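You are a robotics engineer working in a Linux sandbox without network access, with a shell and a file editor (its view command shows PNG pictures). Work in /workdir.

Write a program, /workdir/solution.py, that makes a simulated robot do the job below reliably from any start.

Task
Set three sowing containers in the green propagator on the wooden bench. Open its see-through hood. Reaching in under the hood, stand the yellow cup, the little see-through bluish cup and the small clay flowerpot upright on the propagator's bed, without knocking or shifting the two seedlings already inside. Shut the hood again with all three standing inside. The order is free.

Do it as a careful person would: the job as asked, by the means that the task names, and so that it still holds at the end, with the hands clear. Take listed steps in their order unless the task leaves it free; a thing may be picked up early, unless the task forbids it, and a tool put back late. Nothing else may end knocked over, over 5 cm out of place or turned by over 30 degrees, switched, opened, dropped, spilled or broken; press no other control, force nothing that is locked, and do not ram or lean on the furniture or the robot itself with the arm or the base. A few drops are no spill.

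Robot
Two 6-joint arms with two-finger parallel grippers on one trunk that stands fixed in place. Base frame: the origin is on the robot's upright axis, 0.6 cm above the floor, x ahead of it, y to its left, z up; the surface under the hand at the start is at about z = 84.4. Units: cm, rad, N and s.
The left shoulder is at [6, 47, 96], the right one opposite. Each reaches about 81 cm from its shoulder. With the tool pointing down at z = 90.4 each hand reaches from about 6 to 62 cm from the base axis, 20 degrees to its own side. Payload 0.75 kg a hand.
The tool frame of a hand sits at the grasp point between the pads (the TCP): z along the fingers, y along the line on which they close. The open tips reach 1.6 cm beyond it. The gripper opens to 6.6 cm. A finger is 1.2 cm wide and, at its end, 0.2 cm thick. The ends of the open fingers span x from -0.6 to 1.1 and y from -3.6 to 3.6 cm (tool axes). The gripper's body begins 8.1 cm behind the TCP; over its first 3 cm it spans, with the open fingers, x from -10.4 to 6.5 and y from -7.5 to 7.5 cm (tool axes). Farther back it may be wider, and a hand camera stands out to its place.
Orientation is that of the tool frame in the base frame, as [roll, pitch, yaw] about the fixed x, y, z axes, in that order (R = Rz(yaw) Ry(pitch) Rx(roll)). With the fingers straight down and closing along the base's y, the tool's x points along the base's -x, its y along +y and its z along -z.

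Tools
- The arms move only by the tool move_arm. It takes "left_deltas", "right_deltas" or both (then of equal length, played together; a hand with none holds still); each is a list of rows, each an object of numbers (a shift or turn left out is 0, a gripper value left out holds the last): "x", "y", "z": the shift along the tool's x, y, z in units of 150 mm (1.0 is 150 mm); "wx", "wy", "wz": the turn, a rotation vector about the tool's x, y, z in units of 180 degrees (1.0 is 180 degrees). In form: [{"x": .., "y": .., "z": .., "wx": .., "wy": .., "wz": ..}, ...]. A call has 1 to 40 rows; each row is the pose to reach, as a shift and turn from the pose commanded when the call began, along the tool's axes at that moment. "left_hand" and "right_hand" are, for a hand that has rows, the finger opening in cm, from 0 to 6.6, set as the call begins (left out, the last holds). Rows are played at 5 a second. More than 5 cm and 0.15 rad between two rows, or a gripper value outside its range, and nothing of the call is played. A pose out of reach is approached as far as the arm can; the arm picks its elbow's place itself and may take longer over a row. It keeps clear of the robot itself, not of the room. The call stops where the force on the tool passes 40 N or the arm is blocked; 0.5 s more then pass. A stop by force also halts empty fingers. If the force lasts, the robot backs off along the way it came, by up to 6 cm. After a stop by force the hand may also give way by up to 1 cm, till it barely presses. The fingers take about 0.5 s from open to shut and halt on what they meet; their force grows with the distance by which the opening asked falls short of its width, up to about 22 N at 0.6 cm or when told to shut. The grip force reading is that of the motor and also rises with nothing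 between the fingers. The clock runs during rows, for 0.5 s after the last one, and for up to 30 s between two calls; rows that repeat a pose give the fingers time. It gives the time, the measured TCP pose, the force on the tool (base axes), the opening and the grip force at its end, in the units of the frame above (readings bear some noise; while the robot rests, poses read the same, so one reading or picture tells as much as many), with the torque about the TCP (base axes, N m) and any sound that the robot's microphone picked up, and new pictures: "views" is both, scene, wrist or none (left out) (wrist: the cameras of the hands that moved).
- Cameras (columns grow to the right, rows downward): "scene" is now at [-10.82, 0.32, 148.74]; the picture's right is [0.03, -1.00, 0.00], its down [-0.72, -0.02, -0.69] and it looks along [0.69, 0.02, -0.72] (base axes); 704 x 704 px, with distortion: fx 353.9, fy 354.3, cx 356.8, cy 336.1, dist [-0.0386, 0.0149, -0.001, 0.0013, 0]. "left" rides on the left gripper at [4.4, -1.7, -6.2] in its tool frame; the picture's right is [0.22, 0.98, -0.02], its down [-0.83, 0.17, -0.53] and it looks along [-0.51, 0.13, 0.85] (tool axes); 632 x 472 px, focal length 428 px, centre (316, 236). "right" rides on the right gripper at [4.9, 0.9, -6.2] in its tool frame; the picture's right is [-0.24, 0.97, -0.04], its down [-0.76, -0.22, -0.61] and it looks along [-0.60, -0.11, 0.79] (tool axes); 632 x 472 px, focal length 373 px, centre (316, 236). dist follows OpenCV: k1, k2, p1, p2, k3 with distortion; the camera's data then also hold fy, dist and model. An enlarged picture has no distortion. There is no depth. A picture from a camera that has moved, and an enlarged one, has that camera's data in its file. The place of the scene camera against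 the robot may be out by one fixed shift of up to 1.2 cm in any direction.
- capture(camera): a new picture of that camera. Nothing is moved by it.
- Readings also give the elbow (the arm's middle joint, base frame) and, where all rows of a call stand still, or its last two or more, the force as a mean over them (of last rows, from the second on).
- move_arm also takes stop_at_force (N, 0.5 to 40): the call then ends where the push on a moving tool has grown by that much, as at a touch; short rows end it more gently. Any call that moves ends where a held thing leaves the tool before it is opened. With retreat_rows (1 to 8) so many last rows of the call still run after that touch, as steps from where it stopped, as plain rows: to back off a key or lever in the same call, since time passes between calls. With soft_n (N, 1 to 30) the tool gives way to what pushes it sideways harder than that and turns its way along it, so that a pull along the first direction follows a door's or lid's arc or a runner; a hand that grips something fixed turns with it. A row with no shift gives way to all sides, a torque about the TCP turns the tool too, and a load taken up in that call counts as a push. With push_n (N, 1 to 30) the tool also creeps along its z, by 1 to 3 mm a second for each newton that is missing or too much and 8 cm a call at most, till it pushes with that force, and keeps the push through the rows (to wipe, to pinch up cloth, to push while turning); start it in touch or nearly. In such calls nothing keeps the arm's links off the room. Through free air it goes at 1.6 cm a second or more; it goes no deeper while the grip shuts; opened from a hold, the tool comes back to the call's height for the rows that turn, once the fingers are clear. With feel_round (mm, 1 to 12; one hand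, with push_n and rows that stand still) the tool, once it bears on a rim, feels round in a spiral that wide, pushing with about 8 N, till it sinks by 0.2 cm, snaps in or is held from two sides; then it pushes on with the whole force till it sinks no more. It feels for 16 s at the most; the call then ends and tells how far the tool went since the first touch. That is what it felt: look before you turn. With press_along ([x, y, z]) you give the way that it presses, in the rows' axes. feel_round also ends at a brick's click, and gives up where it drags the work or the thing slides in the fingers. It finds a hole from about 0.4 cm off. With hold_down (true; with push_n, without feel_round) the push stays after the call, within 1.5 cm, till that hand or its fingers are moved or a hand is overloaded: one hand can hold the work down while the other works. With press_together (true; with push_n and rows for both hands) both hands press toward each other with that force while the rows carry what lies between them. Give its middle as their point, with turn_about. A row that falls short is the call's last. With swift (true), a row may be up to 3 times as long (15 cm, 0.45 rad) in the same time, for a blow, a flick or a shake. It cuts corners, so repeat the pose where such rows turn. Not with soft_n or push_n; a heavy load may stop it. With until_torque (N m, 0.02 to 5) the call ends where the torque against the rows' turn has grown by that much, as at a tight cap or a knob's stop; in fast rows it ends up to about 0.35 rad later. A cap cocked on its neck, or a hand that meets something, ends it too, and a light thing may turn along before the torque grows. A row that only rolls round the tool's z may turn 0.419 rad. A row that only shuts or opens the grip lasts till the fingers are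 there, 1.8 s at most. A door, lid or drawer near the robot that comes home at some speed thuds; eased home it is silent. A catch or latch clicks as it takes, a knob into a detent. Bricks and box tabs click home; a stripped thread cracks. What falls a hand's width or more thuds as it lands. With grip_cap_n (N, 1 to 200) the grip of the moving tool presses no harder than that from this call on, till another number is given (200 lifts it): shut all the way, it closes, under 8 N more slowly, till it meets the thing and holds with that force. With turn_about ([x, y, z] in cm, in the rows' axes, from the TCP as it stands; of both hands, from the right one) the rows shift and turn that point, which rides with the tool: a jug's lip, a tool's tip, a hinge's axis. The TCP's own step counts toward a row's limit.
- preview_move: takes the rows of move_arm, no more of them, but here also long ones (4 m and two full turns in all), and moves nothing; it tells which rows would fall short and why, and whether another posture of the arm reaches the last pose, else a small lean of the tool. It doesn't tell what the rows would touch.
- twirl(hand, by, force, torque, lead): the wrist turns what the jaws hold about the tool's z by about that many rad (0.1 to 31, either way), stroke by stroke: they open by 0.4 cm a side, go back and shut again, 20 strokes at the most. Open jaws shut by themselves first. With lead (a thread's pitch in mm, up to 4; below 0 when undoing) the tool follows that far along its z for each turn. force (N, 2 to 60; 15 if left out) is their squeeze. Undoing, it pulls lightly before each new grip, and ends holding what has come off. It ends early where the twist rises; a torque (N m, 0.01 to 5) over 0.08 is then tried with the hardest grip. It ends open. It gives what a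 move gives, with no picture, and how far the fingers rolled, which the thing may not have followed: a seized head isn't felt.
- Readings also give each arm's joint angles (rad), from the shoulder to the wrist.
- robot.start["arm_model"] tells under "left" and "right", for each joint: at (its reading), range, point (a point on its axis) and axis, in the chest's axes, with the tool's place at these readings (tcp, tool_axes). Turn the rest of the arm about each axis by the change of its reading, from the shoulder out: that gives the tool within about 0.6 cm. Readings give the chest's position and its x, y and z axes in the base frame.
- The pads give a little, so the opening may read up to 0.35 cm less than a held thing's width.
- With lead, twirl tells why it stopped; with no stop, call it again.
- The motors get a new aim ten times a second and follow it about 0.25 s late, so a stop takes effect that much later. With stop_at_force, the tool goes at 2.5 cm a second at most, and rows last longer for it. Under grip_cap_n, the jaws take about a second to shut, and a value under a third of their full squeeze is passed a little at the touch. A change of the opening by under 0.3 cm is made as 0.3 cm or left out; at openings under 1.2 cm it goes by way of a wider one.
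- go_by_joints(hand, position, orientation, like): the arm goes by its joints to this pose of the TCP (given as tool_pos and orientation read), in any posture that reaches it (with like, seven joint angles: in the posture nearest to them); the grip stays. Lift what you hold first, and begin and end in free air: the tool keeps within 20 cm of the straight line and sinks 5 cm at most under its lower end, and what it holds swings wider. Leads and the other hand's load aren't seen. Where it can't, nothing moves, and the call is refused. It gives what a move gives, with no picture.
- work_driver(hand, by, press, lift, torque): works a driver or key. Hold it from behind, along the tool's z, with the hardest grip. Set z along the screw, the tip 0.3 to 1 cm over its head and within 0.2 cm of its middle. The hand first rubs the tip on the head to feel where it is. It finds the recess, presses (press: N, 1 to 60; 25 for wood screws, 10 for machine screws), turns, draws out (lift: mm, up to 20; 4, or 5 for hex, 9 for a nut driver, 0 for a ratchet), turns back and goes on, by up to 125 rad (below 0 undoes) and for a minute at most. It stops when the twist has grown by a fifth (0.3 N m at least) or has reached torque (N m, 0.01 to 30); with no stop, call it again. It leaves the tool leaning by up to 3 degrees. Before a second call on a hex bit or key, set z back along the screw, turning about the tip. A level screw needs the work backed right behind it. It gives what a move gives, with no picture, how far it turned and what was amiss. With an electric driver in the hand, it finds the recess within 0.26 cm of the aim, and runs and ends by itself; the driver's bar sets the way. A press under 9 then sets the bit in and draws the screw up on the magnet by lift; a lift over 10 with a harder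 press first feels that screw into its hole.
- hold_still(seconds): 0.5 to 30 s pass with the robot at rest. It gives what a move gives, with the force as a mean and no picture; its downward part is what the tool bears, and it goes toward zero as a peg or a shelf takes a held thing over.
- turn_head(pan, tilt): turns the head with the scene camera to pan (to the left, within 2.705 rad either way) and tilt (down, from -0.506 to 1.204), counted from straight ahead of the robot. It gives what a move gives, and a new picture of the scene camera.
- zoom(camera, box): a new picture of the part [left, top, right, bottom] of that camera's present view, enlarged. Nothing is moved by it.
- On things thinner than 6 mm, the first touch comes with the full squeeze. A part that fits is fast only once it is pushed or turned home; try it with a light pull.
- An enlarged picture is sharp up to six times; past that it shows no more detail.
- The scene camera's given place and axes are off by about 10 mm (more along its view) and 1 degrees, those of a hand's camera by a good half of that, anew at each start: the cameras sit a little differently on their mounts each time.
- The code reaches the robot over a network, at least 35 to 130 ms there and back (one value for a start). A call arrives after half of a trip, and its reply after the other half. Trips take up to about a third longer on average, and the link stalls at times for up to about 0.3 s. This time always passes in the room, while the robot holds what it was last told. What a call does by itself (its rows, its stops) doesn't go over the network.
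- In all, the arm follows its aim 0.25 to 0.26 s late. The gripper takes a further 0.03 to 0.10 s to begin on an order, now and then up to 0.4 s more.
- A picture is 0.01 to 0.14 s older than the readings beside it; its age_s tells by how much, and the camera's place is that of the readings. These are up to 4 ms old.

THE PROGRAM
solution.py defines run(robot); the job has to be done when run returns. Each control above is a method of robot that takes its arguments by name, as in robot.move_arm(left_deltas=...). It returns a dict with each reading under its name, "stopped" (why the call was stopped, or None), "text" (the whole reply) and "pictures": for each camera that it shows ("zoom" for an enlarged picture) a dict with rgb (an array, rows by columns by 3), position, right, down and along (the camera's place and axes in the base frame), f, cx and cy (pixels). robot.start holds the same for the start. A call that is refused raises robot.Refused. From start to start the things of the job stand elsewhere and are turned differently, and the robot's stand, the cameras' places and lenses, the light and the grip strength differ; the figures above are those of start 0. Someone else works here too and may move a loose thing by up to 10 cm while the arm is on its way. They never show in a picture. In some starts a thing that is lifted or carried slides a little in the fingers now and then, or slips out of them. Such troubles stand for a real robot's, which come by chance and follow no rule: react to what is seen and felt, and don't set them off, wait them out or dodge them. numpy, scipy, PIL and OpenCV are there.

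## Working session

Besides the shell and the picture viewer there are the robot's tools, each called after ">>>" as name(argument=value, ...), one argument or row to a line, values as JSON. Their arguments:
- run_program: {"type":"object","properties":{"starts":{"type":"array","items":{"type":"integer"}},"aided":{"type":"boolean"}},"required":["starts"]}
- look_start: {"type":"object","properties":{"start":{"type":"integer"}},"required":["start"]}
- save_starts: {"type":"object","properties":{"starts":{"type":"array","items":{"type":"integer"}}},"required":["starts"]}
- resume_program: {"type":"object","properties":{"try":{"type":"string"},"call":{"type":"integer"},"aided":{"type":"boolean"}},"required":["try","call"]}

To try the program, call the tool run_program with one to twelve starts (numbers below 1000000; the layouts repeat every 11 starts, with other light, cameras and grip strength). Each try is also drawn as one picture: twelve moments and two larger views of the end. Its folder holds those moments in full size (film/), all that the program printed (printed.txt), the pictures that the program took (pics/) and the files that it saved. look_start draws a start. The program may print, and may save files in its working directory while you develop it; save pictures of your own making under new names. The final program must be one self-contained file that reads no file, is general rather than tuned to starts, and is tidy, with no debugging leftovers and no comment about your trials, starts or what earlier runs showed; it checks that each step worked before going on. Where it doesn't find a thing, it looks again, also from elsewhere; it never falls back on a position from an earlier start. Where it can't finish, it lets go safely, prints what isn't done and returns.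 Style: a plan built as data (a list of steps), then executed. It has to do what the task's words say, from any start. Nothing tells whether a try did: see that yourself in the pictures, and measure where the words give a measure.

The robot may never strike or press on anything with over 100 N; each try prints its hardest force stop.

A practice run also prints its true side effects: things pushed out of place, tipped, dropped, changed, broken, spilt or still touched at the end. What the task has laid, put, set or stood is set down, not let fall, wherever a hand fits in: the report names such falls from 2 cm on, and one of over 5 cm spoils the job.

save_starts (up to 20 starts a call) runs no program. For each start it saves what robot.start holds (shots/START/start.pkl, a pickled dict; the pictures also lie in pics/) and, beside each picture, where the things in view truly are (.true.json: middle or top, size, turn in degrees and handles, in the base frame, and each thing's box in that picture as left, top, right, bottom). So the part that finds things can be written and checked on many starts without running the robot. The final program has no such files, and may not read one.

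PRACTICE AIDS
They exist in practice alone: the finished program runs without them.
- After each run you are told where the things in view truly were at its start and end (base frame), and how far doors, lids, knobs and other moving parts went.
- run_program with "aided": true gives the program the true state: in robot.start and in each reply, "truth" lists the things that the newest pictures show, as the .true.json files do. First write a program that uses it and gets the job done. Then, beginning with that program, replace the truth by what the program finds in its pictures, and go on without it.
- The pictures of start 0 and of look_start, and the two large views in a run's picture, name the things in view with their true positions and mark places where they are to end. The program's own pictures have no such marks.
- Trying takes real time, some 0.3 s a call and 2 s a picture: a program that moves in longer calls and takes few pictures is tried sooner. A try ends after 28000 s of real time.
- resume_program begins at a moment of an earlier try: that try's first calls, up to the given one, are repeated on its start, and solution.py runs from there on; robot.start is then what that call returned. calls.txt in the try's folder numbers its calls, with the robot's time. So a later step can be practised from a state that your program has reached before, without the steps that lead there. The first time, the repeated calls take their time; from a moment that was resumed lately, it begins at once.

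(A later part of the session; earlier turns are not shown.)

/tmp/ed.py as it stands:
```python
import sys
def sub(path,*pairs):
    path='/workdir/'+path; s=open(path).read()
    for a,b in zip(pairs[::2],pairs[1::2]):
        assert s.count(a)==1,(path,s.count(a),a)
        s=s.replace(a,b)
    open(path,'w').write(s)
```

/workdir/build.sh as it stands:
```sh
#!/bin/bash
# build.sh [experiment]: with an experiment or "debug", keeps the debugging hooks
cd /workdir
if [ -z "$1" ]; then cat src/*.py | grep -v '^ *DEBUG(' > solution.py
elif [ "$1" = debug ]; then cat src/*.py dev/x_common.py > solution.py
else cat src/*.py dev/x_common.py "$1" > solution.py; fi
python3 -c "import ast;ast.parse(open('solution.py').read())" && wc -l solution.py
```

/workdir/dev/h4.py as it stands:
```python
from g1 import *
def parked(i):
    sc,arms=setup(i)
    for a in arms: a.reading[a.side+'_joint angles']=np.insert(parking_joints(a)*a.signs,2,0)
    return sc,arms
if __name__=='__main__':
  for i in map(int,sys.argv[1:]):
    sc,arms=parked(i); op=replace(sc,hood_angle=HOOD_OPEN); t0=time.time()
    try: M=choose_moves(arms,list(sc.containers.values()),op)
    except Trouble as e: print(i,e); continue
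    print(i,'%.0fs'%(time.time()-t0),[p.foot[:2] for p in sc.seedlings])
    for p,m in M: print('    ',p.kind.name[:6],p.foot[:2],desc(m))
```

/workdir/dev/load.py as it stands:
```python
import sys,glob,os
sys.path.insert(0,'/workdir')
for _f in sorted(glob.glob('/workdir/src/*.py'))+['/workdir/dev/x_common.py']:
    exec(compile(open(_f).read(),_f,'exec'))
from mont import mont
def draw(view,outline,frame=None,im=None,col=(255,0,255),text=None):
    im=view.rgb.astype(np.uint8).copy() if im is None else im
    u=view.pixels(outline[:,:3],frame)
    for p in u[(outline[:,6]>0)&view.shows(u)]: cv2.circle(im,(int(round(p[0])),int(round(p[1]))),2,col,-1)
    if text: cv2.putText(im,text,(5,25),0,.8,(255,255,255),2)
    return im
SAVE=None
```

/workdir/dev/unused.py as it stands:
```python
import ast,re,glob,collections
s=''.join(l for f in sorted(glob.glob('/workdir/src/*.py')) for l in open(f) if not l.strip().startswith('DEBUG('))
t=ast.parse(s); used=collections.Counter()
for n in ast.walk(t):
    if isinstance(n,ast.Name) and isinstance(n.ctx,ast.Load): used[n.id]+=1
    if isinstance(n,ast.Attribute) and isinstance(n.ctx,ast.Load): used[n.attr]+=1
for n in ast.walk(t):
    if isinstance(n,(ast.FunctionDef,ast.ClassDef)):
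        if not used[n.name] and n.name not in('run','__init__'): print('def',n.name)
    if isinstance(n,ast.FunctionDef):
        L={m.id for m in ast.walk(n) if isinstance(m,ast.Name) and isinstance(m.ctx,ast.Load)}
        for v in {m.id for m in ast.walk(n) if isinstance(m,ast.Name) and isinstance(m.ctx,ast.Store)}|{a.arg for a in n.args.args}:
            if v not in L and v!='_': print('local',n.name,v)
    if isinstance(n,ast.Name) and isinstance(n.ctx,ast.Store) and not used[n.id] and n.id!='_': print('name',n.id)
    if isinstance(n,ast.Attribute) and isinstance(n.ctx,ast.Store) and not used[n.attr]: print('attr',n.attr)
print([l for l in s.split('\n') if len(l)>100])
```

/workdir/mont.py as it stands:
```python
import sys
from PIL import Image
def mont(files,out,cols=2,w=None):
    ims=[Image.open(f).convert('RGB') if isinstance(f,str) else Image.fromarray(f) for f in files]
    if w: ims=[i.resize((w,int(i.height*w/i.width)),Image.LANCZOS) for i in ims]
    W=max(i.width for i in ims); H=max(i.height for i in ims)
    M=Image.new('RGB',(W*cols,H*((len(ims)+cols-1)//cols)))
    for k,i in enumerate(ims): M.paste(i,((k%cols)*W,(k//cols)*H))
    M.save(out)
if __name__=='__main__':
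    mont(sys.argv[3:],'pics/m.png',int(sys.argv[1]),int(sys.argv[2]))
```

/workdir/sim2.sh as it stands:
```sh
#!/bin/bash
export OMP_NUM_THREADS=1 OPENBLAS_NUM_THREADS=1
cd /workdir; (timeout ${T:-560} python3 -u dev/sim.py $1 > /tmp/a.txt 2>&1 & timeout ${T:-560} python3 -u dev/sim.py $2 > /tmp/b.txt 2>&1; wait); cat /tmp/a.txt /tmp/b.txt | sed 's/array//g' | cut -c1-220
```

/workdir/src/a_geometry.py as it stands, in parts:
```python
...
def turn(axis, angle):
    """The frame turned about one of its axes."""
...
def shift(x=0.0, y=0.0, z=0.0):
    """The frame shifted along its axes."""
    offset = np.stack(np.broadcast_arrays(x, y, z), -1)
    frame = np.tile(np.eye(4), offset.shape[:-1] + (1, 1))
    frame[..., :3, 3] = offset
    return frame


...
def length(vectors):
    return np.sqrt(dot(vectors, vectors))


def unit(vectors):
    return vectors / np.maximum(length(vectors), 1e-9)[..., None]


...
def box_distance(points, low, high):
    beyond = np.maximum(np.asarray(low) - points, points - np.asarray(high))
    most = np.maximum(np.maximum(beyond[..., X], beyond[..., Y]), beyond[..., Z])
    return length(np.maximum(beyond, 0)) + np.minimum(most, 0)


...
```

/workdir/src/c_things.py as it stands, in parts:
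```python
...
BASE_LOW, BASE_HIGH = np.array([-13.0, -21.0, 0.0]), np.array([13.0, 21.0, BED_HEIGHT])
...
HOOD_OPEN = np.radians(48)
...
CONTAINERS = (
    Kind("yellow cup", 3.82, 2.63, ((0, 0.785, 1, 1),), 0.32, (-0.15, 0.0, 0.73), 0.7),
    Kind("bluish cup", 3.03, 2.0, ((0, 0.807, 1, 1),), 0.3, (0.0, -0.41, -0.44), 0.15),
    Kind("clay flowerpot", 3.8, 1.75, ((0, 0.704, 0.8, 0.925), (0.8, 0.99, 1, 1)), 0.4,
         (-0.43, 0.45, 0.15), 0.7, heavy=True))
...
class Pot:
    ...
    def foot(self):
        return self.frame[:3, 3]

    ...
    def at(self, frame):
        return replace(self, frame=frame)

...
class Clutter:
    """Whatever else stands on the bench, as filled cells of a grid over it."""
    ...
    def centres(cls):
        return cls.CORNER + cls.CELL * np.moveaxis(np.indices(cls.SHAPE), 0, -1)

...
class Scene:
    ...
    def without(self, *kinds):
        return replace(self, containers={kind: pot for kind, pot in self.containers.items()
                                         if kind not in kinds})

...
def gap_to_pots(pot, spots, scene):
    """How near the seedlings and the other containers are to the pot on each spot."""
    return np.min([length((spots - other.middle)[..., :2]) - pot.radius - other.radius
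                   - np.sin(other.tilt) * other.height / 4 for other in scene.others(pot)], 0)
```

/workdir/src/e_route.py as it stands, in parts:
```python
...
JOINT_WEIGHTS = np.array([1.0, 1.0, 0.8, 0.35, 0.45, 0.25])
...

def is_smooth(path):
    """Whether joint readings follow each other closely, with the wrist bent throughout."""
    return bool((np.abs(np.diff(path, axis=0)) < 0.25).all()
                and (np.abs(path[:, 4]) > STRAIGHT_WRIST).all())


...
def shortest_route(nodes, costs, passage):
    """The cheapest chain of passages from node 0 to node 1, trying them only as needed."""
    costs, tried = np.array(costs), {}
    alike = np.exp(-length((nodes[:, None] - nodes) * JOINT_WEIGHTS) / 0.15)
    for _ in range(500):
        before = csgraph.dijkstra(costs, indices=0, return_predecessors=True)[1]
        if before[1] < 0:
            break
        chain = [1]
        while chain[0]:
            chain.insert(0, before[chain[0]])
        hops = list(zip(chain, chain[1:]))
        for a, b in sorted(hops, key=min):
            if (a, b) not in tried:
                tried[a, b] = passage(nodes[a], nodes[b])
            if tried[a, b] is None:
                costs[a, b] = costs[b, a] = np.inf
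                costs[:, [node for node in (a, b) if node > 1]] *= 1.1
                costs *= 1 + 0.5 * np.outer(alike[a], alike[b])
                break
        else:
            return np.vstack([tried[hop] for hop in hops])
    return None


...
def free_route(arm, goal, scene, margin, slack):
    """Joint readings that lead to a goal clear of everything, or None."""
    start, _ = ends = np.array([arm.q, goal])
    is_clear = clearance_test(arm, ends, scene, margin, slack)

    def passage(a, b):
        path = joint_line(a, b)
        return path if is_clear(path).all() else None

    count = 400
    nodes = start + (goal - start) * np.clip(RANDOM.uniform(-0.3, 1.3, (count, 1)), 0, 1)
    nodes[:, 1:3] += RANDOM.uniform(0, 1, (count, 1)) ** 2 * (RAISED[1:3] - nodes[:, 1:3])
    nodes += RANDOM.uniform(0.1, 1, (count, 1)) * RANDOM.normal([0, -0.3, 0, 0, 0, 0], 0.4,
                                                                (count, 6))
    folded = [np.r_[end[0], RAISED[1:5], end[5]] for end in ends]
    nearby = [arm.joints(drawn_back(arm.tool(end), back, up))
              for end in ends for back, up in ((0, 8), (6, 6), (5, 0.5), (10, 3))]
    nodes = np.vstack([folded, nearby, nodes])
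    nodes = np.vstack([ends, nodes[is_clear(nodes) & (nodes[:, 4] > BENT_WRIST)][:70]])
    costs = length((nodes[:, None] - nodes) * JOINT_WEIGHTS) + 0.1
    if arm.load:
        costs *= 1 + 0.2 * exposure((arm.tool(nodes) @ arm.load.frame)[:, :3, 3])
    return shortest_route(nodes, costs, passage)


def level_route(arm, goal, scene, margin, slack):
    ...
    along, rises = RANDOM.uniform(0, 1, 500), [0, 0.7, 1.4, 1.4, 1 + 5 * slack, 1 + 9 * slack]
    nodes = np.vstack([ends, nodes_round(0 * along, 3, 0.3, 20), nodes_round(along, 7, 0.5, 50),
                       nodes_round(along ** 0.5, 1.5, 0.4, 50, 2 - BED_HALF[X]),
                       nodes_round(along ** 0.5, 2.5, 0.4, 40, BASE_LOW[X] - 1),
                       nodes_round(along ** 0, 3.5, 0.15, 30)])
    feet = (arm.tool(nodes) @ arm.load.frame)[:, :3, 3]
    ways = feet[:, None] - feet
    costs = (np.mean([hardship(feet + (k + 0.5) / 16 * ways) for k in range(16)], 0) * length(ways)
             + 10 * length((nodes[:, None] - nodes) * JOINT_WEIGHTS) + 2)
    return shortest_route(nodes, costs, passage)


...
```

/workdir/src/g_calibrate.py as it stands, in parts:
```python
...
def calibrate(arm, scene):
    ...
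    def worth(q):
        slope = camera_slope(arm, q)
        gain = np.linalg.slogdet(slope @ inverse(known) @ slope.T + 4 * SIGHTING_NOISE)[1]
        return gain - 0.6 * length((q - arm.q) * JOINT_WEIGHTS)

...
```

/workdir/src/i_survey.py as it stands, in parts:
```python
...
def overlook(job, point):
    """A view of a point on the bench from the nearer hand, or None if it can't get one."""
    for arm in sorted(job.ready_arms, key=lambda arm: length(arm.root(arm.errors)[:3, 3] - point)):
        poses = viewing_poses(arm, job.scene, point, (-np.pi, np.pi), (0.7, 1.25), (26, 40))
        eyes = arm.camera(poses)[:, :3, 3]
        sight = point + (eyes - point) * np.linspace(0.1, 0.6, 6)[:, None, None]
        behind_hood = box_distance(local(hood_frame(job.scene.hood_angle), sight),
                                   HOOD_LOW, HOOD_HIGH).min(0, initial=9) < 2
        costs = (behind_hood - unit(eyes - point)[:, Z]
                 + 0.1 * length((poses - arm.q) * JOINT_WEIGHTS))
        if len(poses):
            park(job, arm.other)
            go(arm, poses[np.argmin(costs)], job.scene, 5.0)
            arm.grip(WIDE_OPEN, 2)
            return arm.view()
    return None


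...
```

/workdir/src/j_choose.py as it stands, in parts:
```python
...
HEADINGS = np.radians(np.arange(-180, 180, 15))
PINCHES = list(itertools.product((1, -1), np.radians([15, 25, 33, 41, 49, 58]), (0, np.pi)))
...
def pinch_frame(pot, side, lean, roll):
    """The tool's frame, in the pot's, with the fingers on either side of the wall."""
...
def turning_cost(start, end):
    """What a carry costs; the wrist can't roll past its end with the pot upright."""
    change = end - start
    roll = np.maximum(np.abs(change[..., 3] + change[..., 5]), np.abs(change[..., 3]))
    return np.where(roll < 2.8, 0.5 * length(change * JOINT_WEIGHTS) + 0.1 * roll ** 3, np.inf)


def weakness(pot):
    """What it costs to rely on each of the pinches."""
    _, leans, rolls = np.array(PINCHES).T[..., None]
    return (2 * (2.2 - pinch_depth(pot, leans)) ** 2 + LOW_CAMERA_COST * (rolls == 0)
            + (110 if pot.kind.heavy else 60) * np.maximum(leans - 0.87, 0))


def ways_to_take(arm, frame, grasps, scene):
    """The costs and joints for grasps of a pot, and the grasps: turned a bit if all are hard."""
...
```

```bash
cd /workdir && export OMP_NUM_THREADS=1 OPENBLAS_NUM_THREADS=1; python3 - <<'E'
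import sys; sys.path.insert(0,'dev')
from ed import sub
sub('src/e_route.py','''    """The cheapest chain of passages from node 0 to node 1, trying them only as needed."""
    costs, tried = np.array(costs), {}
    alike = np.exp(-length((nodes[:, None] - nodes) * JOINT_WEIGHTS) / 0.15)
    for _ in range(500):
        before = csgraph.dijkstra(costs, indices=0, return_predecessors=True)[1]
''','''    """A cheap chain of passages from node 0 to node 1, trying them only as needed.

    With each one that is blocked, passages like it and long ones become dearer.
    """
    costs, tried, spans = np.array(costs), {}, joint_distance(nodes[:, None], nodes)
    alike = np.exp(-spans / 0.15)
    for _ in range(500):
        before = csgraph.dijkstra(costs, indices=0, return_predecessors=True)[1]
''','''                costs[:, [node for node in (a, b) if node > 1]] *= 1.1
                costs *= 1 + 0.5 * np.outer(alike[a], alike[b])
''','''                costs[:, [node for node in (a, b) if node > 1]] *= 1.1
                costs *= 1 + 0.5 * np.outer(alike[a], alike[b]) + 0.02 * spans
''','''def is_smooth(''','''def joint_distance(start, end):
    return length((end - start) * JOINT_WEIGHTS)


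def is_smooth(''','costs = length((nodes[:, None] - nodes) * JOINT_WEIGHTS) + 0.1','costs = joint_distance(nodes[:, None], nodes) + 0.1',
'10 * length((nodes[:, None] - nodes) * JOINT_WEIGHTS) + 2','10 * joint_distance(nodes[:, None], nodes) + 2')
sub('src/i_survey.py','''        costs = (behind_hood - unit(eyes - point)[:, Z]
                 + 0.1 * length((poses - arm.q) * JOINT_WEIGHTS))''','''        costs = behind_hood - unit(eyes - point)[:, Z] + 0.1 * joint_distance(arm.q, poses)''')
sub('src/g_calibrate.py','length((q - arm.q) * JOINT_WEIGHTS)','joint_distance(arm.q, q)')
sub('src/j_choose.py','length(change * JOINT_WEIGHTS)','joint_distance(start, end)')
E
SETS=cccccc timeout 570 python3 dev/r2.py -v | sed 's/  */ /g' | grep -v blui | cut -c1-200
```

```text
0 37 l yell [ 8. -39. 2.] [-4. 13.] [ 91.9 1635.3 46.2 0. 1.3 1. 72. 2.3] [72] {}
4 37 l yell [ 8. -39. 2.] [-4. 13.] [ 85.4 1499. 37.8 0. 1.5 1. 138. 2. ] [138] {}
8 37 l yell [ 8. -39. 2.] [-4. 13.] [ 88.2 1316.2 23. 0. 2.1 1. 174. 1.6] [174] {}
10 37 l clay [ 30. -26. 1.] [-2. -7.] [ 75.1 618.9 10. 0. 2.4 1. 237. 1.5] [237] {}
14 37 l clay [ 30. -26. 1.] [-2. -7.] [ 56.6 249.5 0. 0. 2.1 1. 173. 1.5] [173] {}
18 37 l clay [ 30. -26. 1.] [-2. -7.] [ 85.6 648.7 6.1 0. 3.3 1. 327. 1.5] [327] {}
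18 len/expo/front/brink/time/searches/passages/gap [ 58.8 662.58 13.46 0. 1.61 1. 133.22 1.92] max time 5.4
```

```bash
cd /workdir && export OMP_NUM_THREADS=1 OPENBLAS_NUM_THREADS=1; pkill -f dev/sim.py; python3 dev/r2.py -a; T=500 ./sim2.sh "0 1 4" "3 6 8 10" | cut -c1-170; cat dev/rep.py
```

```text
45 len/expo/front/brink/time/searches/passages/gap [ 42.19 355.38   6.32   0.02   0.31   1.02  33.27   2.23] max time 2.8
== 0 None robot 450 cpu 77 elbow [1.02, 1.08] carried/front/brink [191.  50.   0.] [59, 74, 95, 101] top 8.0 All three stand under the shut hood.
== 1 None robot 292 cpu 102 elbow [1.01, 1.22] carried/front/brink [143.   0.   0.] [71, 71, 71, 83] top 8.0 All three stand under the shut hood.
== 4 None robot 288 cpu 106 elbow [0.61, 0.81] carried/front/brink [170.  21.   0.] [36, 36, 71, 258] top 9.0 All three stand under the shut hood.
== 3 None robot 337 cpu 65 elbow [0.76, 0.81] carried/front/brink [137.  27.   0.] [26, 27, 28, 30] top 8.0 All three stand under the shut hood.
== 6 None robot 374 cpu 46 elbow [0.69, 0.87] carried/front/brink [154.  17.   0.] [55, 58, 66, 82] top 8.0 All three stand under the shut hood.
== 8 None robot 327 cpu 59 elbow [0.86, 0.96] carried/front/brink [134.  19.   0.] [143, 615, 627, 631] top 8.0 All three stand under the shut hood.
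== 10 None robot 308 cpu 65 elbow [0.66, 0.95] carried/front/brink [141.  13.   0.] [34, 36, 56, 78] top 8.0 All three stand under the shut hood.
import sys,re
for d in sys.argv[1:]:
    print('==',d); line=''; vis=''
    for l in open(d+'/debug.txt'):
        l=l.rstrip(); m=re.search(r'true-est \[(.*?)\] tilt (\S+)',l)
        e=' '.join('%.1f'%float(x) for x in m[1].split()).replace('-0.0','0').replace('0.0','0').replace('0.','.') if m else ''
        v=re.match(r'  #\d+ (yellow cup|bluish cup|clay flowerpot) (\S+) (\S+)',l)
        if v: vis=v[3][1:] if v[3][0]=='0' else '1'
        if '# move' in l: print(line) if line else 0; line='  '+re.sub(r'\s+',' ',l[8:]).replace('lean ','L').replace(' flip ','f')
        elif 'from hand' in l: line+=' | %s[%s] t%s/%s %s %s v%s'%(l[14],e,re.search(r'tilt (\d+)',l)[1],m[2],*[x[1:] if x[0]=='0' else '1' for x in l.split()[-2:]],vis)
        elif 'gripped' in l: line+=' | G[%s] t%s w%s'%(e,m[2],l.split()[-1])
        elif 'released' in l: line+=' | R[%s]'%e
        elif '!!' in l:
            a,b=[[float(x) for x in s.split()] for s in re.findall(r'\[(.*?)\]',l)[:2]]; dd=sum((x-y)**2 for x,y in zip(a,b))**.5
            line+=' !%.1f'%dd if dd<1.2 and 'seedling' not in l else '\n'+l[:200]+'\n'
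        elif 'still there' in l:
            s,v,dist=map(float,l.split()[-3:])
            if v>.3 and (s<.55 or dist>1.1): line+=' ?%s(%.2f %.2f %.1f)'%(l[16],s,v,dist)
        elif 'on bed' in l: line+=' B%s%s'%(l[11],l.split()[-1])
        elif 'examined' in l and float(l.split()[-1])>.38: line+=' E%s%s[%s]t%s'%(l[13],l.split()[-1],e,re.search(r'tilt (\d+)',l)[1])
        elif re.search('TROUBLE|unsettled|STOPPED|narrow|END|route.*False',l): line+=' <'+l.strip(' #')[:150]+'>'
    print(line)
```

```bash
cd /workdir && ./build.sh debug
```

```text
2447 solution.py
```

>>> run_program(
  starts=[110,111,114,116,118,120],
  aided=true,
)

```text
start 110: the program ran to its end; ended at 561 s after 228 calls; force stops 0; side effects: none; picture: runs/023_start110/film.png
truly, at the start (base frame, cm): propagator hood middle [45.0, 14.3, 101.5], turned to 9.4 degrees (shut 0.0, open 48.0); dosing cup middle [32.2, -32.4, 87.7], turned 127.0 degrees; yellow drinking cup middle [42.2, -37.6, 89.9], turned -86.0 degrees; small clay flowerpot middle [47.0, -16.7, 87.9], turned -138.0 degrees; basil seedling middle [50.2, 29.9, 92.4], turned -53.0 degrees; mint seedling middle [36.1, 12.1, 92.4], turned 83.0 degrees; sprayer vent button middle [41.1, -70.2, 106.1], slid to -0.0 (shut 0.0, open 0.5); sprayer plunger middle [46.1, -70.1, 111.5], slid to -0.0 (shut 0.0, open 10.0); propagator switch middle [28.6, 28.0, 86.8], turned to -0.0 degrees (shut 0.0, open 40.0); pressure sprayer middle [45.4, -71.1, 96.2], turned -89.0 degrees; sprayer thumb button middle [46.3, -79.1, 108.2], slid to -0.0 (shut 0.0, open 0.5)
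truly, at the end (base frame, cm): propagator hood middle [43.4, 14.3, 99.5], turned to -0.0 degrees (shut 0.0, open 48.0); dosing cup middle [36.9, 28.2, 92.7], turned -104.0 degrees; yellow drinking cup middle [40.4, 20.1, 94.9], turned 27.0 degrees; small clay flowerpot middle [39.1, 1.5, 92.9], turned -109.0 degrees; basil seedling middle [50.2, 29.9, 92.4], turned -53.0 degrees; mint seedling middle [36.1, 12.1, 92.4], turned 83.0 degrees
truly, parts that move: propagator hood turns from 0 (shut) to 48 (open) degrees: 9.4 at the start, -0 to 47.2 on the way, -0 at the end; sprayer vent button slides from 0 (shut) to 5 (open) mm: -0 at the start, -0 to -0 on the way, -0 at the end; sprayer plunger slides from 0 (shut) to 100 (open) mm: -0 at the start, -0 to -0 on the way, -0 at the end; propagator switch turns from 0 (shut) to 40 (open) degrees: -0 at the start, -0 to -0 on the way, -0 at the end; sprayer thumb button slides from 0 (shut) to 5 (open) mm: -0 at the start, -0 to -0 on the way, -0 at the end; seed drawer slides from 0 (shut) to 288 (open) mm: 0 at the start, 0 to 0 on the way, 0 at the end; label drawer slides from 0 (shut) to 288 (open) mm: 0 at the start, 0 to 0 on the way, 0 at the end; polisher brush wheel turns from 0 (shut) to 360 (open) degrees: 0 at the start, 0 to 0 on the way, 0 at the end
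All three stand under the shut hood.

start 111: the program ran to its end; ended at 460 s after 186 calls; force stops 0; side effects: none; picture: runs/023_start111/film.png
truly, at the start (base frame, cm): propagator hood middle [36.7, 74.3, 99.8], turned to -0.0 degrees (shut 0.0, open 48.0); dosing cup middle [39.0, 48.2, 87.9], turned 149.0 degrees; propagator bed top [36.9, 74.3, 89.8], turned -83.0 degrees; yellow drinking cup middle [61.7, 34.7, 89.9], turned 15.0 degrees; small clay flowerpot middle [72.4, 53.2, 88.1], turned 165.0 degrees; basil seedling middle [31.5, 89.8, 93.1], turned 83.0 degrees; mint seedling middle [33.4, 78.3, 93.1], turned -16.0 degrees; limewash pot middle [42.9, -56.9, 87.8], turned -83.0 degrees; bean seed tub middle [46.5, -37.3, 89.8], turned -83.0 degrees; label drawer middle [36.3, 44.8, 71.2], slid to 0.0 (shut 0.0, open 28.8)
truly, at the end (base frame, cm): propagator hood middle [36.7, 74.3, 99.8], turned to -0.0 degrees (shut 0.0, open 48.0); dosing cup middle [38.8, 66.7, 92.9], turned 138.0 degrees; yellow drinking cup middle [34.0, 59.5, 94.9], turned 47.0 degrees; small clay flowerpot middle [31.8, 69.2, 93.1], turned 108.0 degrees; basil seedling middle [31.5, 89.8, 93.1], turned 83.0 degrees; mint seedling middle [33.4, 78.3, 93.1], turned -16.0 degrees
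truly, parts that move: propagator hood turns from 0 (shut) to 48 (open) degrees: -0 at the start, -0 to 46.6 on the way, -0 at the end; label drawer slides from 0 (shut) to 288 (open) mm: 0 at the start, 0 to 0 on the way, 0 at the end; propagator switch turns from 0 (shut) to 40 (open) degrees: -0 at the start, -0 to -0 on the way, -0 at the end; seed drawer slides from 0 (shut) to 288 (open) mm: 0 at the start, 0 to 0 on the way, 0 at the end; sprayer vent button slides from 0 (shut) to 5 (open) mm: -0 at the start, -0 to -0 on the way, -0 at the end; sprayer plunger slides from 0 (shut) to 100 (open) mm: -0 at the start, -0 to -0 on the way, -0 at the end; polisher brush wheel turns from 0 (shut) to 360 (open) degrees: 0 at the start, 0 to 0 on the way, 0 at the end; polisher buff wheel turns from 0 (shut) to 360 (open) degrees: -0 at the start, -0 to -0 on the way, -0 at the end
Couldn't pick up the bluish cup: the left hand can't take the bluish cup where it is.
All three stand under the shut hood.

start 114: the program ran to its end; ended at 465 s after 143 calls; force stops 0; side effects: none; picture: runs/023_start114/film.png
truly, at the start (base frame, cm): propagator hood middle [46.0, 68.8, 102.1], turned to 6.2 degrees (shut 0.0, open 48.0); dosing cup middle [44.9, 43.5, 88.8], turned 147.0 degrees; propagator bed top [45.1, 68.8, 90.7], turned -92.0 degrees; yellow drinking cup middle [52.3, 28.9, 90.9], turned -36.0 degrees; small clay flowerpot middle [74.3, 41.1, 89.1], turned 2.0 degrees; basil seedling middle [50.4, 79.0, 93.8], turned 12.0 degrees; mint seedling middle [38.1, 70.6, 93.8], turned -41.0 degrees; bean seed tub middle [36.9, -43.0, 90.7], turned -92.0 degrees; limewash pot middle [30.2, -61.7, 88.7], turned -92.0 degrees;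 sprayer thumb button middle [58.9, -20.8, 109.4], slid to -0.0 (shut 0.0, open 0.5); flour scoop middle [56.7, -47.7, 87.8], turned -92.0 degrees; limewash brush middle [51.6, -64.5, 86.4], turned -2.0 degrees; sprayer vent button middle [54.2, -11.6, 107.4], slid to -0.0 (shut 0.0, open 0.5); washer drawer middle [36.8, -42.6, 72.1], slid to 0.0 (shut 0.0, open 28.8)
truly, at the end (base frame, cm): propagator hood middle [55.7, 68.4, 107.3], turned to 47.0 degrees (shut 0.0, open 48.0); dosing cup middle [44.9, 43.5, 88.8], turned 147.0 degrees; propagator bed top [45.1, 68.8, 90.7], turned -92.0 degrees; yellow drinking cup middle [41.7, 83.5, 95.9], turned -98.0 degrees; small clay flowerpot middle [83.0, 40.8, 89.1], turned 0.0 degrees; basil seedling middle [50.4, 79.0, 93.8], turned 12.0 degrees; mint seedling middle [38.1, 70.6, 93.8], turned -41.0 degrees; propagator switch middle [30.9, 83.4, 88.0], turned to -0.0 degrees (shut 0.0, open 40.0)
truly, parts that move: propagator hood turns from 0 (shut) to 48 (open) degrees: 6.2 at the start, 6.2 to 47 on the way, 47 at the end; sprayer thumb button slides from 0 (shut) to 5 (open) mm: -0 at the start, -0 to -0 on the way, -0 at the end; sprayer vent button slides from 0 (shut) to 5 (open) mm: -0 at the start, -0 to -0 on the way, -0 at the end; washer drawer slides from 0 (shut) to 288 (open) mm: 0 at the start, 0 to 0 on the way, 0 at the end; propagator switch turns from 0 (shut) to 40 (open) degrees: -0 at the start, -0 to -0 on the way, -0 at the end; label drawer slides from 0 (shut) to 288 (open) mm: 0 at the start, 0 to 0 on the way, 0 at the end; seed drawer slides from 0 (shut) to 288 (open) mm: 0 at the start, 0 to 0 on the way, 0 at the end; sprayer plunger slides from 0 (shut) to 100 (open) mm: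 -0 at the start, -0 to -0 on the way, -0 at the end
Couldn't pick up the clay flowerpot: the clay flowerpot isn't where it seemed to be.
Couldn't plan the next steps: the clay flowerpot can't be brought to a free place on the bed.
Couldn't plan the next steps: the clay flowerpot can't be brought to a free place on the bed.
Couldn't plan the next steps: the clay flowerpot can't be brought to a free place on the bed.
Couldn't plan the next steps: the clay flowerpot can't be brought to a free place on the bed.
Couldn't plan the next steps: the clay flowerpot can't be brought to a free place on the bed.
Not done: the bluish cup isn't standing on the bed; the clay flowerpot isn't standing on the bed; the hood isn't shut.

start 116: the program ran to its end; ended at 583 s after 237 calls; force stops 0; side effects: none; picture: runs/023_start116/film.png
truly, at the start (base frame, cm): propagator hood middle [56.7, 35.2, 101.5], turned to 5.8 degrees (shut 0.0, open 48.0); dosing cup middle [38.3, 6.0, 88.1], turned 40.0 degrees; yellow drinking cup middle [35.5, -20.5, 90.0], turned 129.0 degrees; small clay flowerpot middle [63.1, -14.6, 88.5], turned 84.0 degrees; basil seedling middle [52.4, 43.2, 93.6], turned 148.0 degrees; mint seedling middle [61.7, 30.4, 93.6], turned -148.0 degrees; sprayer vent button middle [43.9, -49.8, 106.9], slid to -0.0 (shut 0.0, open 0.5); sprayer plunger middle [49.0, -50.2, 112.3], slid to -0.0 (shut 0.0, open 10.0); sprayer thumb button middle [48.1, -59.2, 109.0], slid to -0.0 (shut 0.0, open 0.5); pressure sprayer middle [48.1, -51.2, 97.0], turned -95.0 degrees; propagator switch middle [42.5, 50.6, 87.6], turned to -0.0 degrees (shut 0.0, open 40.0); bean seed tub middle [41.5, -75.9, 90.3], turned -95.0 degrees
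truly, at the end (base frame, cm): propagator hood middle [55.7, 35.3, 100.3], turned to 0.2 degrees (shut 0.0, open 48.0); dosing cup middle [50.9, 51.5, 93.1], turned 99.0 degrees; propagator bed top [55.9, 35.3, 90.2], turned -95.0 degrees; yellow drinking cup middle [49.5, 21.7, 95.0], turned -128.0 degrees; small clay flowerpot middle [50.8, 32.3, 93.5], turned 152.0 degrees; basil seedling middle [52.4, 43.2, 93.6], turned 148.0 degrees; mint seedling middle [61.7, 30.4, 93.6], turned -148.0 degrees
truly, parts that move: propagator hood turns from 0 (shut) to 48 (open) degrees: 5.8 at the start, 0.2 to 47.3 on the way, 0.2 at the end; sprayer vent button slides from 0 (shut) to 5 (open) mm: -0 at the start, -0 to -0 on the way, -0 at the end; sprayer plunger slides from 0 (shut) to 100 (open) mm: -0 at the start, -0 to -0 on the way, -0 at the end; sprayer thumb button slides from 0 (shut) to 5 (open) mm: -0 at the start, -0 to -0 on the way, -0 at the end; propagator switch turns from 0 (shut) to 40 (open) degrees: -0 at the start, -0 to -0 on the way, -0 at the end; label drawer slides from 0 (shut) to 288 (open) mm: 0 at the start, 0 to 0 on the way, 0 at the end; seed drawer slides from 0 (shut) to 288 (open) mm: 0 at the start, 0 to 0 on the way, 0 at the end; pot drawer slides from 0 (shut) to 288 (open) mm: 0 at the start, 0 to 0 on the way, 0 at the end
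All three stand under the shut hood.

start 118: the program ran to its end; ended at 524 s after 196 calls; force stops 0; side effects: none; picture: runs/023_start118/film.png
truly, at the start (base frame, cm): propagator hood middle [52.2, 21.2, 101.1], turned to 9.4 degrees (shut 0.0, open 48.0); dosing cup middle [43.0, -7.2, 87.1], turned -173.0 degrees; yellow drinking cup middle [35.0, -19.3, 89.1], turned 151.0 degrees; small clay flowerpot middle [55.3, -15.7, 87.3], turned -31.0 degrees; basil seedling middle [44.7, 28.4, 92.3], turned -143.0 degrees; mint seedling middle [58.0, 16.4, 92.3], turned -35.0 degrees; sprayer vent button middle [42.4, -54.4, 105.7], slid to -0.0 (shut 0.0, open 0.5); sprayer plunger middle [47.5, -54.7, 111.1], slid to -0.0 (shut 0.0, open 10.0); pressure sprayer middle [46.7, -55.6, 95.8], turned -93.0 degrees; propagator switch middle [36.8, 36.1, 86.4], turned to -0.0 degrees (shut 0.0, open 40.0)
truly, at the end (base frame, cm): propagator hood middle [50.6, 21.3, 99.0], turned to -0.0 degrees (shut 0.0, open 48.0); dosing cup middle [45.1, 37.3, 92.1], turned -124.0 degrees; propagator bed top [50.8, 21.3, 89.0], turned -93.0 degrees; yellow drinking cup middle [46.6, 17.9, 94.1], turned -142.0 degrees; small clay flowerpot middle [44.2, 7.1, 92.3], turned 21.0 degrees; basil seedling middle [44.7, 28.4, 92.3], turned -143.0 degrees; mint seedling middle [58.0, 16.4, 92.3], turned -35.0 degrees
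truly, parts that move: propagator hood turns from 0 (shut) to 48 (open) degrees: 9.4 at the start, -0 to 47.2 on the way, -0 at the end; sprayer vent button slides from 0 (shut) to 5 (open) mm: -0 at the start, -0 to -0 on the way, -0 at the end; sprayer plunger slides from 0 (shut) to 100 (open) mm: -0 at the start, -0 to -0 on the way, -0 at the end; propagator switch turns from 0 (shut) to 40 (open) degrees: -0 at the start, -0 to -0 on the way, -0 at the end; label drawer slides from 0 (shut) to 288 (open) mm: 0 at the start, 0 to 0 on the way, 0 at the end; seed drawer slides from 0 (shut) to 288 (open) mm: 0 at the start, 0 to 0 on the way, 0 at the end; sprayer thumb button slides from 0 (shut) to 5 (open) mm: -0 at the start, -0 to -0 on the way, -0 at the end; polisher brush wheel turns from 0 (shut) to 360 (open) degrees: 0 at the start, 0 to 0 on the way, 0 at the end
Couldn't pick up the bluish cup: the bluish cup isn't where it seemed to be.
All three stand under the shut hood.

start 120: the program ran to its end; ended at 486 s after 207 calls; force stops 0; side effects: none; picture: runs/023_start120/film.png
truly, at the start (base frame, cm): propagator hood middle [49.1, 65.1, 101.8], turned to 8.2 degrees (shut 0.0, open 48.0); dosing cup middle [37.1, 25.5, 88.0], turned 109.0 degrees; yellow drinking cup middle [57.4, 22.0, 90.0], turned 3.0 degrees; small clay flowerpot middle [66.6, 40.8, 88.3], turned -51.0 degrees; basil seedling middle [41.5, 80.0, 92.9], turned 142.0 degrees; mint seedling middle [44.1, 63.2, 92.9], turned 87.0 degrees; bean seed tub middle [51.0, -47.0, 90.0], turned -86.0 degrees; limewash pot middle [46.2, -66.3, 88.0], turned -86.0 degrees; propagator switch middle [32.2, 78.1, 87.3], turned to -0.0 degrees (shut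 0.0, open 40.0); sprayer thumb button middle [65.8, -23.0, 108.7], slid to -0.0 (shut 0.0, open 0.5)
truly, at the end (base frame, cm): propagator hood middle [47.7, 65.0, 100.0], turned to -0.0 degrees (shut 0.0, open 48.0); dosing cup middle [48.9, 55.6, 93.0], turned -174.0 degrees; yellow drinking cup middle [41.7, 72.2, 95.1], turned 38.0 degrees; small clay flowerpot middle [42.8, 50.2, 93.3], turned -146.0 degrees; basil seedling middle [41.5, 80.0, 92.9], turned 142.0 degrees; mint seedling middle [44.1, 63.2, 92.9], turned 87.0 degrees; propagator switch middle [32.2, 78.1, 87.3], turned to -0.0 degrees (shut 0.0, open 40.0)
truly, parts that move: propagator hood turns from 0 (shut) to 48 (open) degrees: 8.2 at the start, -0 to 46.1 on the way, -0 at the end; propagator switch turns from 0 (shut) to 40 (open) degrees: -0 at the start, -0 to -0 on the way, -0 at the end; sprayer thumb button slides from 0 (shut) to 5 (open) mm: -0 at the start, -0 to -0 on the way, -0 at the end; seed drawer slides from 0 (shut) to 288 (open) mm: 0 at the start, 0 to 0 on the way, 0 at the end; label drawer slides from 0 (shut) to 288 (open) mm: 0 at the start, 0 to 0 on the way, 0 at the end; sprayer vent button slides from 0 (shut) to 5 (open) mm: -0 at the start, -0 to -0 on the way, -0 at the end; sprayer plunger slides from 0 (shut) to 100 (open) mm: -0 at the start, -0 to -0 on the way, -0 at the end; polisher brush wheel turns from 0 (shut) to 360 (open) degrees: 0 at the start, 0 to 0 on the way, 0 at the end
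Couldn't pick up the bluish cup: the left hand can't take the bluish cup where it is.
All three stand under the shut hood.
```

```bash
cd /workdir && ./build.sh >/dev/null; sed -i 's/ %s %s v%s.%(l\[14\],e,re.search(r.tilt (\\d+).,l)\[1\],m\[2\],\*\[x\[1:\] if x\[0\]==.0. else .1. for x in l.split()\[-2:\]\],vis)/ %s'"'"'%(l[14],e,re.search(r"tilt (\\d+)",l)[1],m[2],l.split()[-2][1:4])/' dev/rep.py; python3 dev/rep.py runs/023_start111 runs/023_start114 runs/023_start120 | cut -c1-600; grep -h -E '!!|unsettled|STOPPED' runs/023_start1{10,16,18}/debug.txt | cut -c1-170
```

```text
== runs/023_start111
 Ey0.81[0 .5 0]t0 Eb0.75[.2 .4 0]t0 Ec0.82[-.2 .3 0]t0 <narrow route 0.6>
   NONE <TROUBLE Couldn't pick up the bluish cup: the left hand can't take the bluish cup where it is.> Ey0.82[.6 .7 0]t0 Eb0.73[0 .2 0]t0 Ec0.83[.3 .5 0]t0
   l 26.9 [ 1.5 -8.4] L58f1 | b[.1 .4 .1] t0/0 .66 !0.5 <unsettled [-0.1   0.06 -0.23] [-0.54  0.09  2.4   1.19  1.2   0.59] [2.8, -4.1, 25.4]> !0.5 | G[.4 .3 .4] t10 w0.65 | b[0 .4 .1] t6/10 .54 | b[-.3 .3 .3] t6/10 .42 | b[-.3 .3 .3] t6/11 .39 !0.5 | R[-.6 .6 0] | b[-.1 .2 -.1] t0/0 .55
   l 9.1 [-5.8 -4.8] L49f0 <narrow route 0.3> | c[0 .5 -.2] t0/0 .67 !0.5 | G[.5 .6 -.2] t2 w0.72 | c[0 .5 -.3] t3/1 .72 | c[-.1 .6 -.2] t0/2 .7 | c[-.1 .5 -.3] t1/2 .7 | c[0 .4 -.4] t0/2 .71 | c[0 .1 -.2] t0/2 .74 | c[0 .3 -.1] t0/1 .7 | R[.1 .3 0] | c[0 .2 0] t0/0 .7
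   l 4.6 [ -5. -14.4] L41f0 | y[.1 .6 -.2] t0/0 .82 !0.6 | G[.3 .1 -.1] t1 w0.5 | y[.1 .6 -.2] t1/1 .85 | y[0 .5 -.1] t0/1 .87 | y[.1 .4 -.3] t1/1 .88 | y[0 .3 -.2] t1/2 .87 | R[.3 0 0] | y[0 .2 -.2] t0/0 .78 By0.75 Bb0.12 Bc0.69 <END 459.8 1115>
== runs/023_start114
 Ey0.85[0 .8 0]t0 Eb0.75[.1 .5 0]t0 Ec0.82[-.2 .6 0]t0
   l 6.4 [-4.2 14.4] L49f0 | y[.2 .1 -.2] t0/0 .65 | G[.3 .3 -.1] t2 w0.42 | y[.2 .3 -.3] t3/2 .83 | y[.3 0 0] t1/1 .82 | y[.2 .1 -.1] t2/1 .79 | y[.5 .4 -.2] t2/1 .83 | y[.6 .3 -.1] t1/1 .78 | y[.2 .1 -.1] t1/1 .78 | y[.3 .2 -.2] t5/5 .66 | R[.2 .1 0] | y[.2 .1 -.1] t0/0 .72
   l 10.4 [-1.5 -7.2] L49f1
  !! call 102 move_arm small clay flowerpot moved [ 30.27 -26.53   3.4 ] -> [ 38.98 -26.48   3.4 ] 0 tools [-0.99 -8.49 45.47] [ -40.95 -159.08   23.43]
 | c[1.5 1.1 0] t0/0 0.0 <TROUBLE Couldn't pick up the clay flowerpot: the clay flowerpot isn't where it seemed to be.> Eb0.75[.1 .4 0]t0 Ec0.84[-.9 .6 0]t0 <TROUBLE Couldn't plan the next steps: the clay flowerpot can't be brought to a free place on the bed.> Eb0.75[.1 .5 0]t0 Ec0.85[-1.1 .6 0]t0 <TROUBLE Couldn't plan the next steps: the clay flowerpot can't be brought to a free place on the bed.> Eb0.75[.1 .4 0]t0 Ec0.84[-1.1 .6 0]t0 <TROUBLE Couldn't plan the next steps: the clay flowerpot can't be brought to a free place on the bed.> Eb0.75[.1 .5 0]t0 Ec0.84[-1.1 .6 0]t0 <TROUBLE Couldn't
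== runs/023_start120
 Ey0.87[0 .4 -.1]t0 Eb0.76[.2 .3 0]t0 Ec0.74[-.2 .2 0]t0
   l 20.1 [-3. 7.2] L58f0 | y[-.8 .2 -.6] t0/0 .77 !0.9 | G[-.1 -.3 -.4] t4 w0.38 | y[-.9 .5 -.1] t15/3 .28 | y[-2.6 .2 0] t8/10 .37 | y[-2.4 .5 -.1] t4/7 .44 | y[-2.3 -.2 -.1] t5/6 .43 | y[-2.2 .1 0] t4/6 .44 | y[-2.1 .1 .1] t4/7 .43 !0.5 | R[-2.7 .4 0] | y[0 -.1 0] t0/0 .63
   NONE <TROUBLE Couldn't pick up the bluish cup: the left hand can't take the bluish cup where it is.> Eb0.77[.4 .4 0]t0 Ec0.74[-.3 .2 0]t0
   l 35.1 [ 1.5 -9.6] L58f1 | b[-.6 .6 -.3] t0/0 .57
   l 35.0 [ 1.5 -9.6] L58f1 | b[-.6 .6 -.2] t0/0 .6 !0.3 | G[-.9 .7 -.1] t6 w1.08 | b[-.1 .4 -.6] t5/11 .68 | b[-.2 .3 -.4] t8/11 .68 | b[-.6 .2 -.1] t6/12 .41 !0.6 !0.4 | R[-1.0 -.1 .4] !0.4 | b[0 .1 -.4] t0/0 .59
   l 7.2 [ -5.8 -14.4] L49f0 | c[-.1 0 -.4] t0/0 .58 | G[-.1 .1 -.3] t1 w0.73 | c[0 -.1 -.2] t3/1 .67 | c[0 -.1 -.4] t1/3 .61 | c[.2 0 -.2] t3/3 .64 | c[.1 -.1 -.3] t2/3 .71 | c[0 -.3 -.2] t2/3 .74 | R[.1 -.2 0] | c[-.1 -.2 -.4] t0/0 .62 By0.8 Bb0.5 Bc0.7 <END 486.2 1056>
  !! call 118 move_arm dosing cup moved [-6.14 14.25  8.3 ] -> [-6.44 14.06  8.2 ] 0 tools [-8.34 16.34 11.06] [ -47.63 -100.39   24.58]
  !! call 136 move_arm yellow drinking cup moved [ -2.36 -51.83   5.4 ] -> [ -2.15 -51.33   5.7 ] 6 tools [-45.1   73.31  24.07] [ -5.28 -54.22   9.91]
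  !! call 165 move_arm yellow drinking cup moved [-13.63 -28.52   5.4 ] -> [-13.74 -29.02   5.6 ] 5 tools [-11.62 -25.46  11.02] [ -47.83 -100.45   24.44]
  !! call 196 move_arm small clay flowerpot moved [  2.83 -31.02   3.4 ] -> [  2.53 -30.72   3.5 ] 3 tools [-44.97  73.41  24.1 ] [  1.41 -27.62   6.32]
  !! call 112 move_arm small clay flowerpot moved [ 11.89 -49.     3.3 ] -> [ 12.11 -49.18   3.4 ] 2 tools [-61.72  45.72  23.08] [ 11.66 -52.21   5.77]
  !! call 73 move_arm dosing cup moved [ -6.03 -28.86   3.1 ] -> [ -9.98 -33.11   3.1 ] 0 tools [-3.2  29.39 48.07] [ -44.57 -110.96   24.48]
  !! call 136 move_arm yellow drinking cup moved [-13.3  -41.42   5.1 ] -> [-13.17 -41.81   5.5 ] 7 tools [-11.35 -38.7    9.95] [ -44.58 -110.99   24.54]
  !! call 147 move_arm yellow drinking cup moved [-3.8  -3.89 10.4 ] -> [-4.02 -3.6  10.2 ] 1 tools [-5.96 -0.75 15.27] [ -44.58 -110.99   24.54]
  !! call 165 move_arm small clay flowerpot moved [  6.76 -36.62   3.3 ] -> [  6.94 -36.41   3.3 ] 1 tools [-54.97  62.12  24.27] [  6.6  -33.13   6.51]
```

View /workdir/runs/023_start114/film.png

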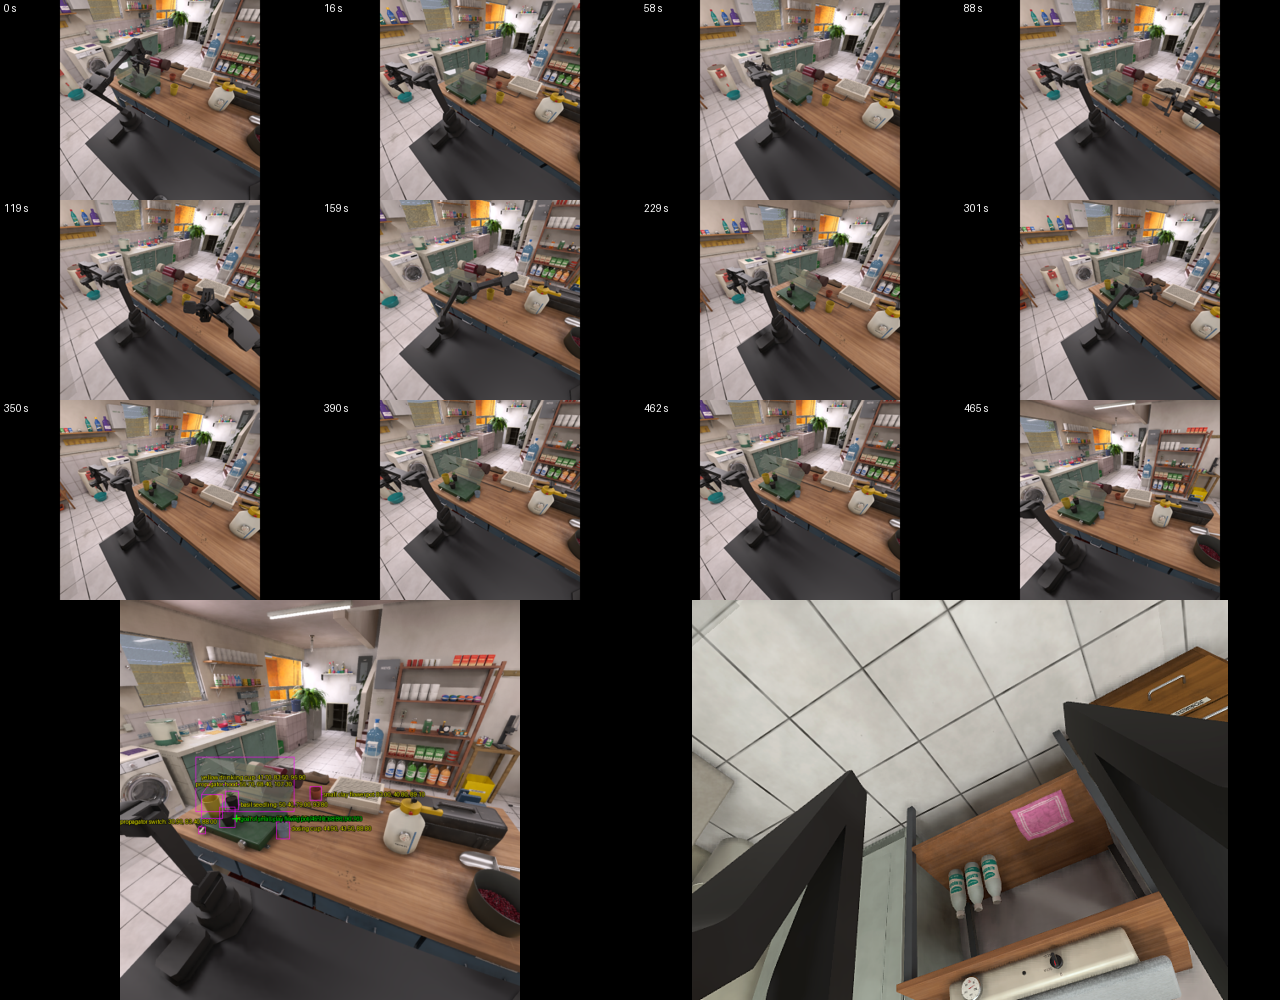

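```bash
cd /workdir && cat > dev/m1.py <<'E'
# for each layout and pot: cheapest fetch (hood shut or open) after a displacement; real clutter maps
import load as L
from g1 import *
from h4 import parked
def real_clutter(i):
    for d in sorted(glob.glob('runs/0[12]*/clutter.png'))[::-1]:
        if int(d.split('start')[1].split('/')[0])%11==i: break
    im=cv2.imread(d)[::-1,::-1,::-1].astype(float).reshape(64,5,140,5,3); im=im.min((1,3)); H,Lo,B=im[...,0]/5,im[...,1]/10,im[...,2]>60
    z=Clutter.centres()[...,2]; return Clutter((z<H[...,None]-.2)&(z>=Lo[...,None]-.2),B)
def fetch(arms,pot,sc):
    G=turn(Z,HEADINGS)@np.array([pinch_frame(pot,*p) for p in PINCHES])[:,None]
    return min((ways_to_take(a,pot.frame,G,replace(sc.without(*CONTAINERS),hood_angle=h))[0]+.3*weakness(pot)).min() for a in arms for h in (0,HOOD_OPEN))
def places(i):
    sc,arms=parked(i); sc=replace(sc,clutter=real_clutter(i))
    for k in CONTAINERS:
        p=sc.containers[k]; P=[]
        for r in (5.5,9):
            for a in np.radians(np.arange(0,360,30)):
                s=(p.foot+r*np.array([np.cos(a),np.sin(a),0]))[None]
                P.append(p.at(shift(*s[0])) if box_distance(s,BASE_LOW,BASE_HIGH)[0]>p.radius and gap_to_pots(p,s,sc)[0]>0 and s[0,0]>-19 else None)
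        yield sc,arms,p,P
def f(i):
    out=[]
    for sc,arms,p,P in places(i):
        C=[fetch(arms,q,sc) if q else None for q in P]
        if max(c for c in C if c)>12: out.append('%d %s %s c%.0f: '%(i,p.kind.name[:4],p.foot[:2].round(),fetch(arms,p,sc))+' '.join(('| ' if n==12 else '')+('-' if c is None else 'X' if c>99 else '%.0f'%c) for n,c in enumerate(C)))
    return out
if __name__=='__main__':
    from multiprocessing import Pool
    with Pool(2) as P: print('\n'.join(sum(P.map(f,range(11),1),[])))
E
export OMP_NUM_THREADS=1 OPENBLAS_NUM_THREADS=1; time python3 dev/m1.py; grep -h '!!' runs/0*/debug.txt | python3 -c "
import sys,re,numpy as np
for l in sys.stdin:
    a,b=[np.array(s.split(),float) for s in re.findall(r'\[(.*?)\]',l)[:2]]
    if np.linalg.norm(a-b)>2.5 and abs(a[2]-b[2])<.15: print((b-a)[:2].round(1),round(np.linalg.norm(a-b),1),end='; ')"
```

```text
1 yell [ 20. -42.] c0: 1 0 0 0 0 0 0 0 0 0 0 0 | 14 1 0 0 0 0 0 0 0 0 0 5
1 clay [ 33. -25.] c1: 6 5 3 4 3 1 0 0 1 1 2 2 | 15 16 15 34 9 1 0 0 0 2 9 26
3 clay [ 21. -23.] c13: X X X X X - - 1 1 2 6 16 | X X X X X - - 1 - - 10 29
4 clay [ 30. -27.] c2: 13 20 11 6 2 1 1 1 1 2 4 11 | X 26 X X 7 1 0 0 0 3 X X
9 yell [  6. -59.] c1: 7 7 5 2 1 1 1 1 3 6 8 7 | 17 22 6 1 1 0 0 0 2 X X 23
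9 clay [ 14. -35.] c1: 8 5 3 1 1 0 0 0 1 1 4 7 | 18 11 6 2 - - 0 0 1 4 13 21
10 clay [ 17. -25.] c1: 2 3 12 11 - - 0 0 0 0 0 1 | 8 19 X X - - 0 0 0 0 0 1
[-4.7 -6.5] 8.0; [-1.6 -7.9] 8.1; [ 1.4 -5.6] 5.8; [2.8 0.1] 2.8; [-0.1 -6.2] 6.2; [-38.3   2.8] 38.4; [-16.  -63.9] 65.9; [8.7 0.1] 8.7; [-4.  -4.2] 5.8; 
real	0m28.894s
user	0m53.421s
sys	0m0.263s
```

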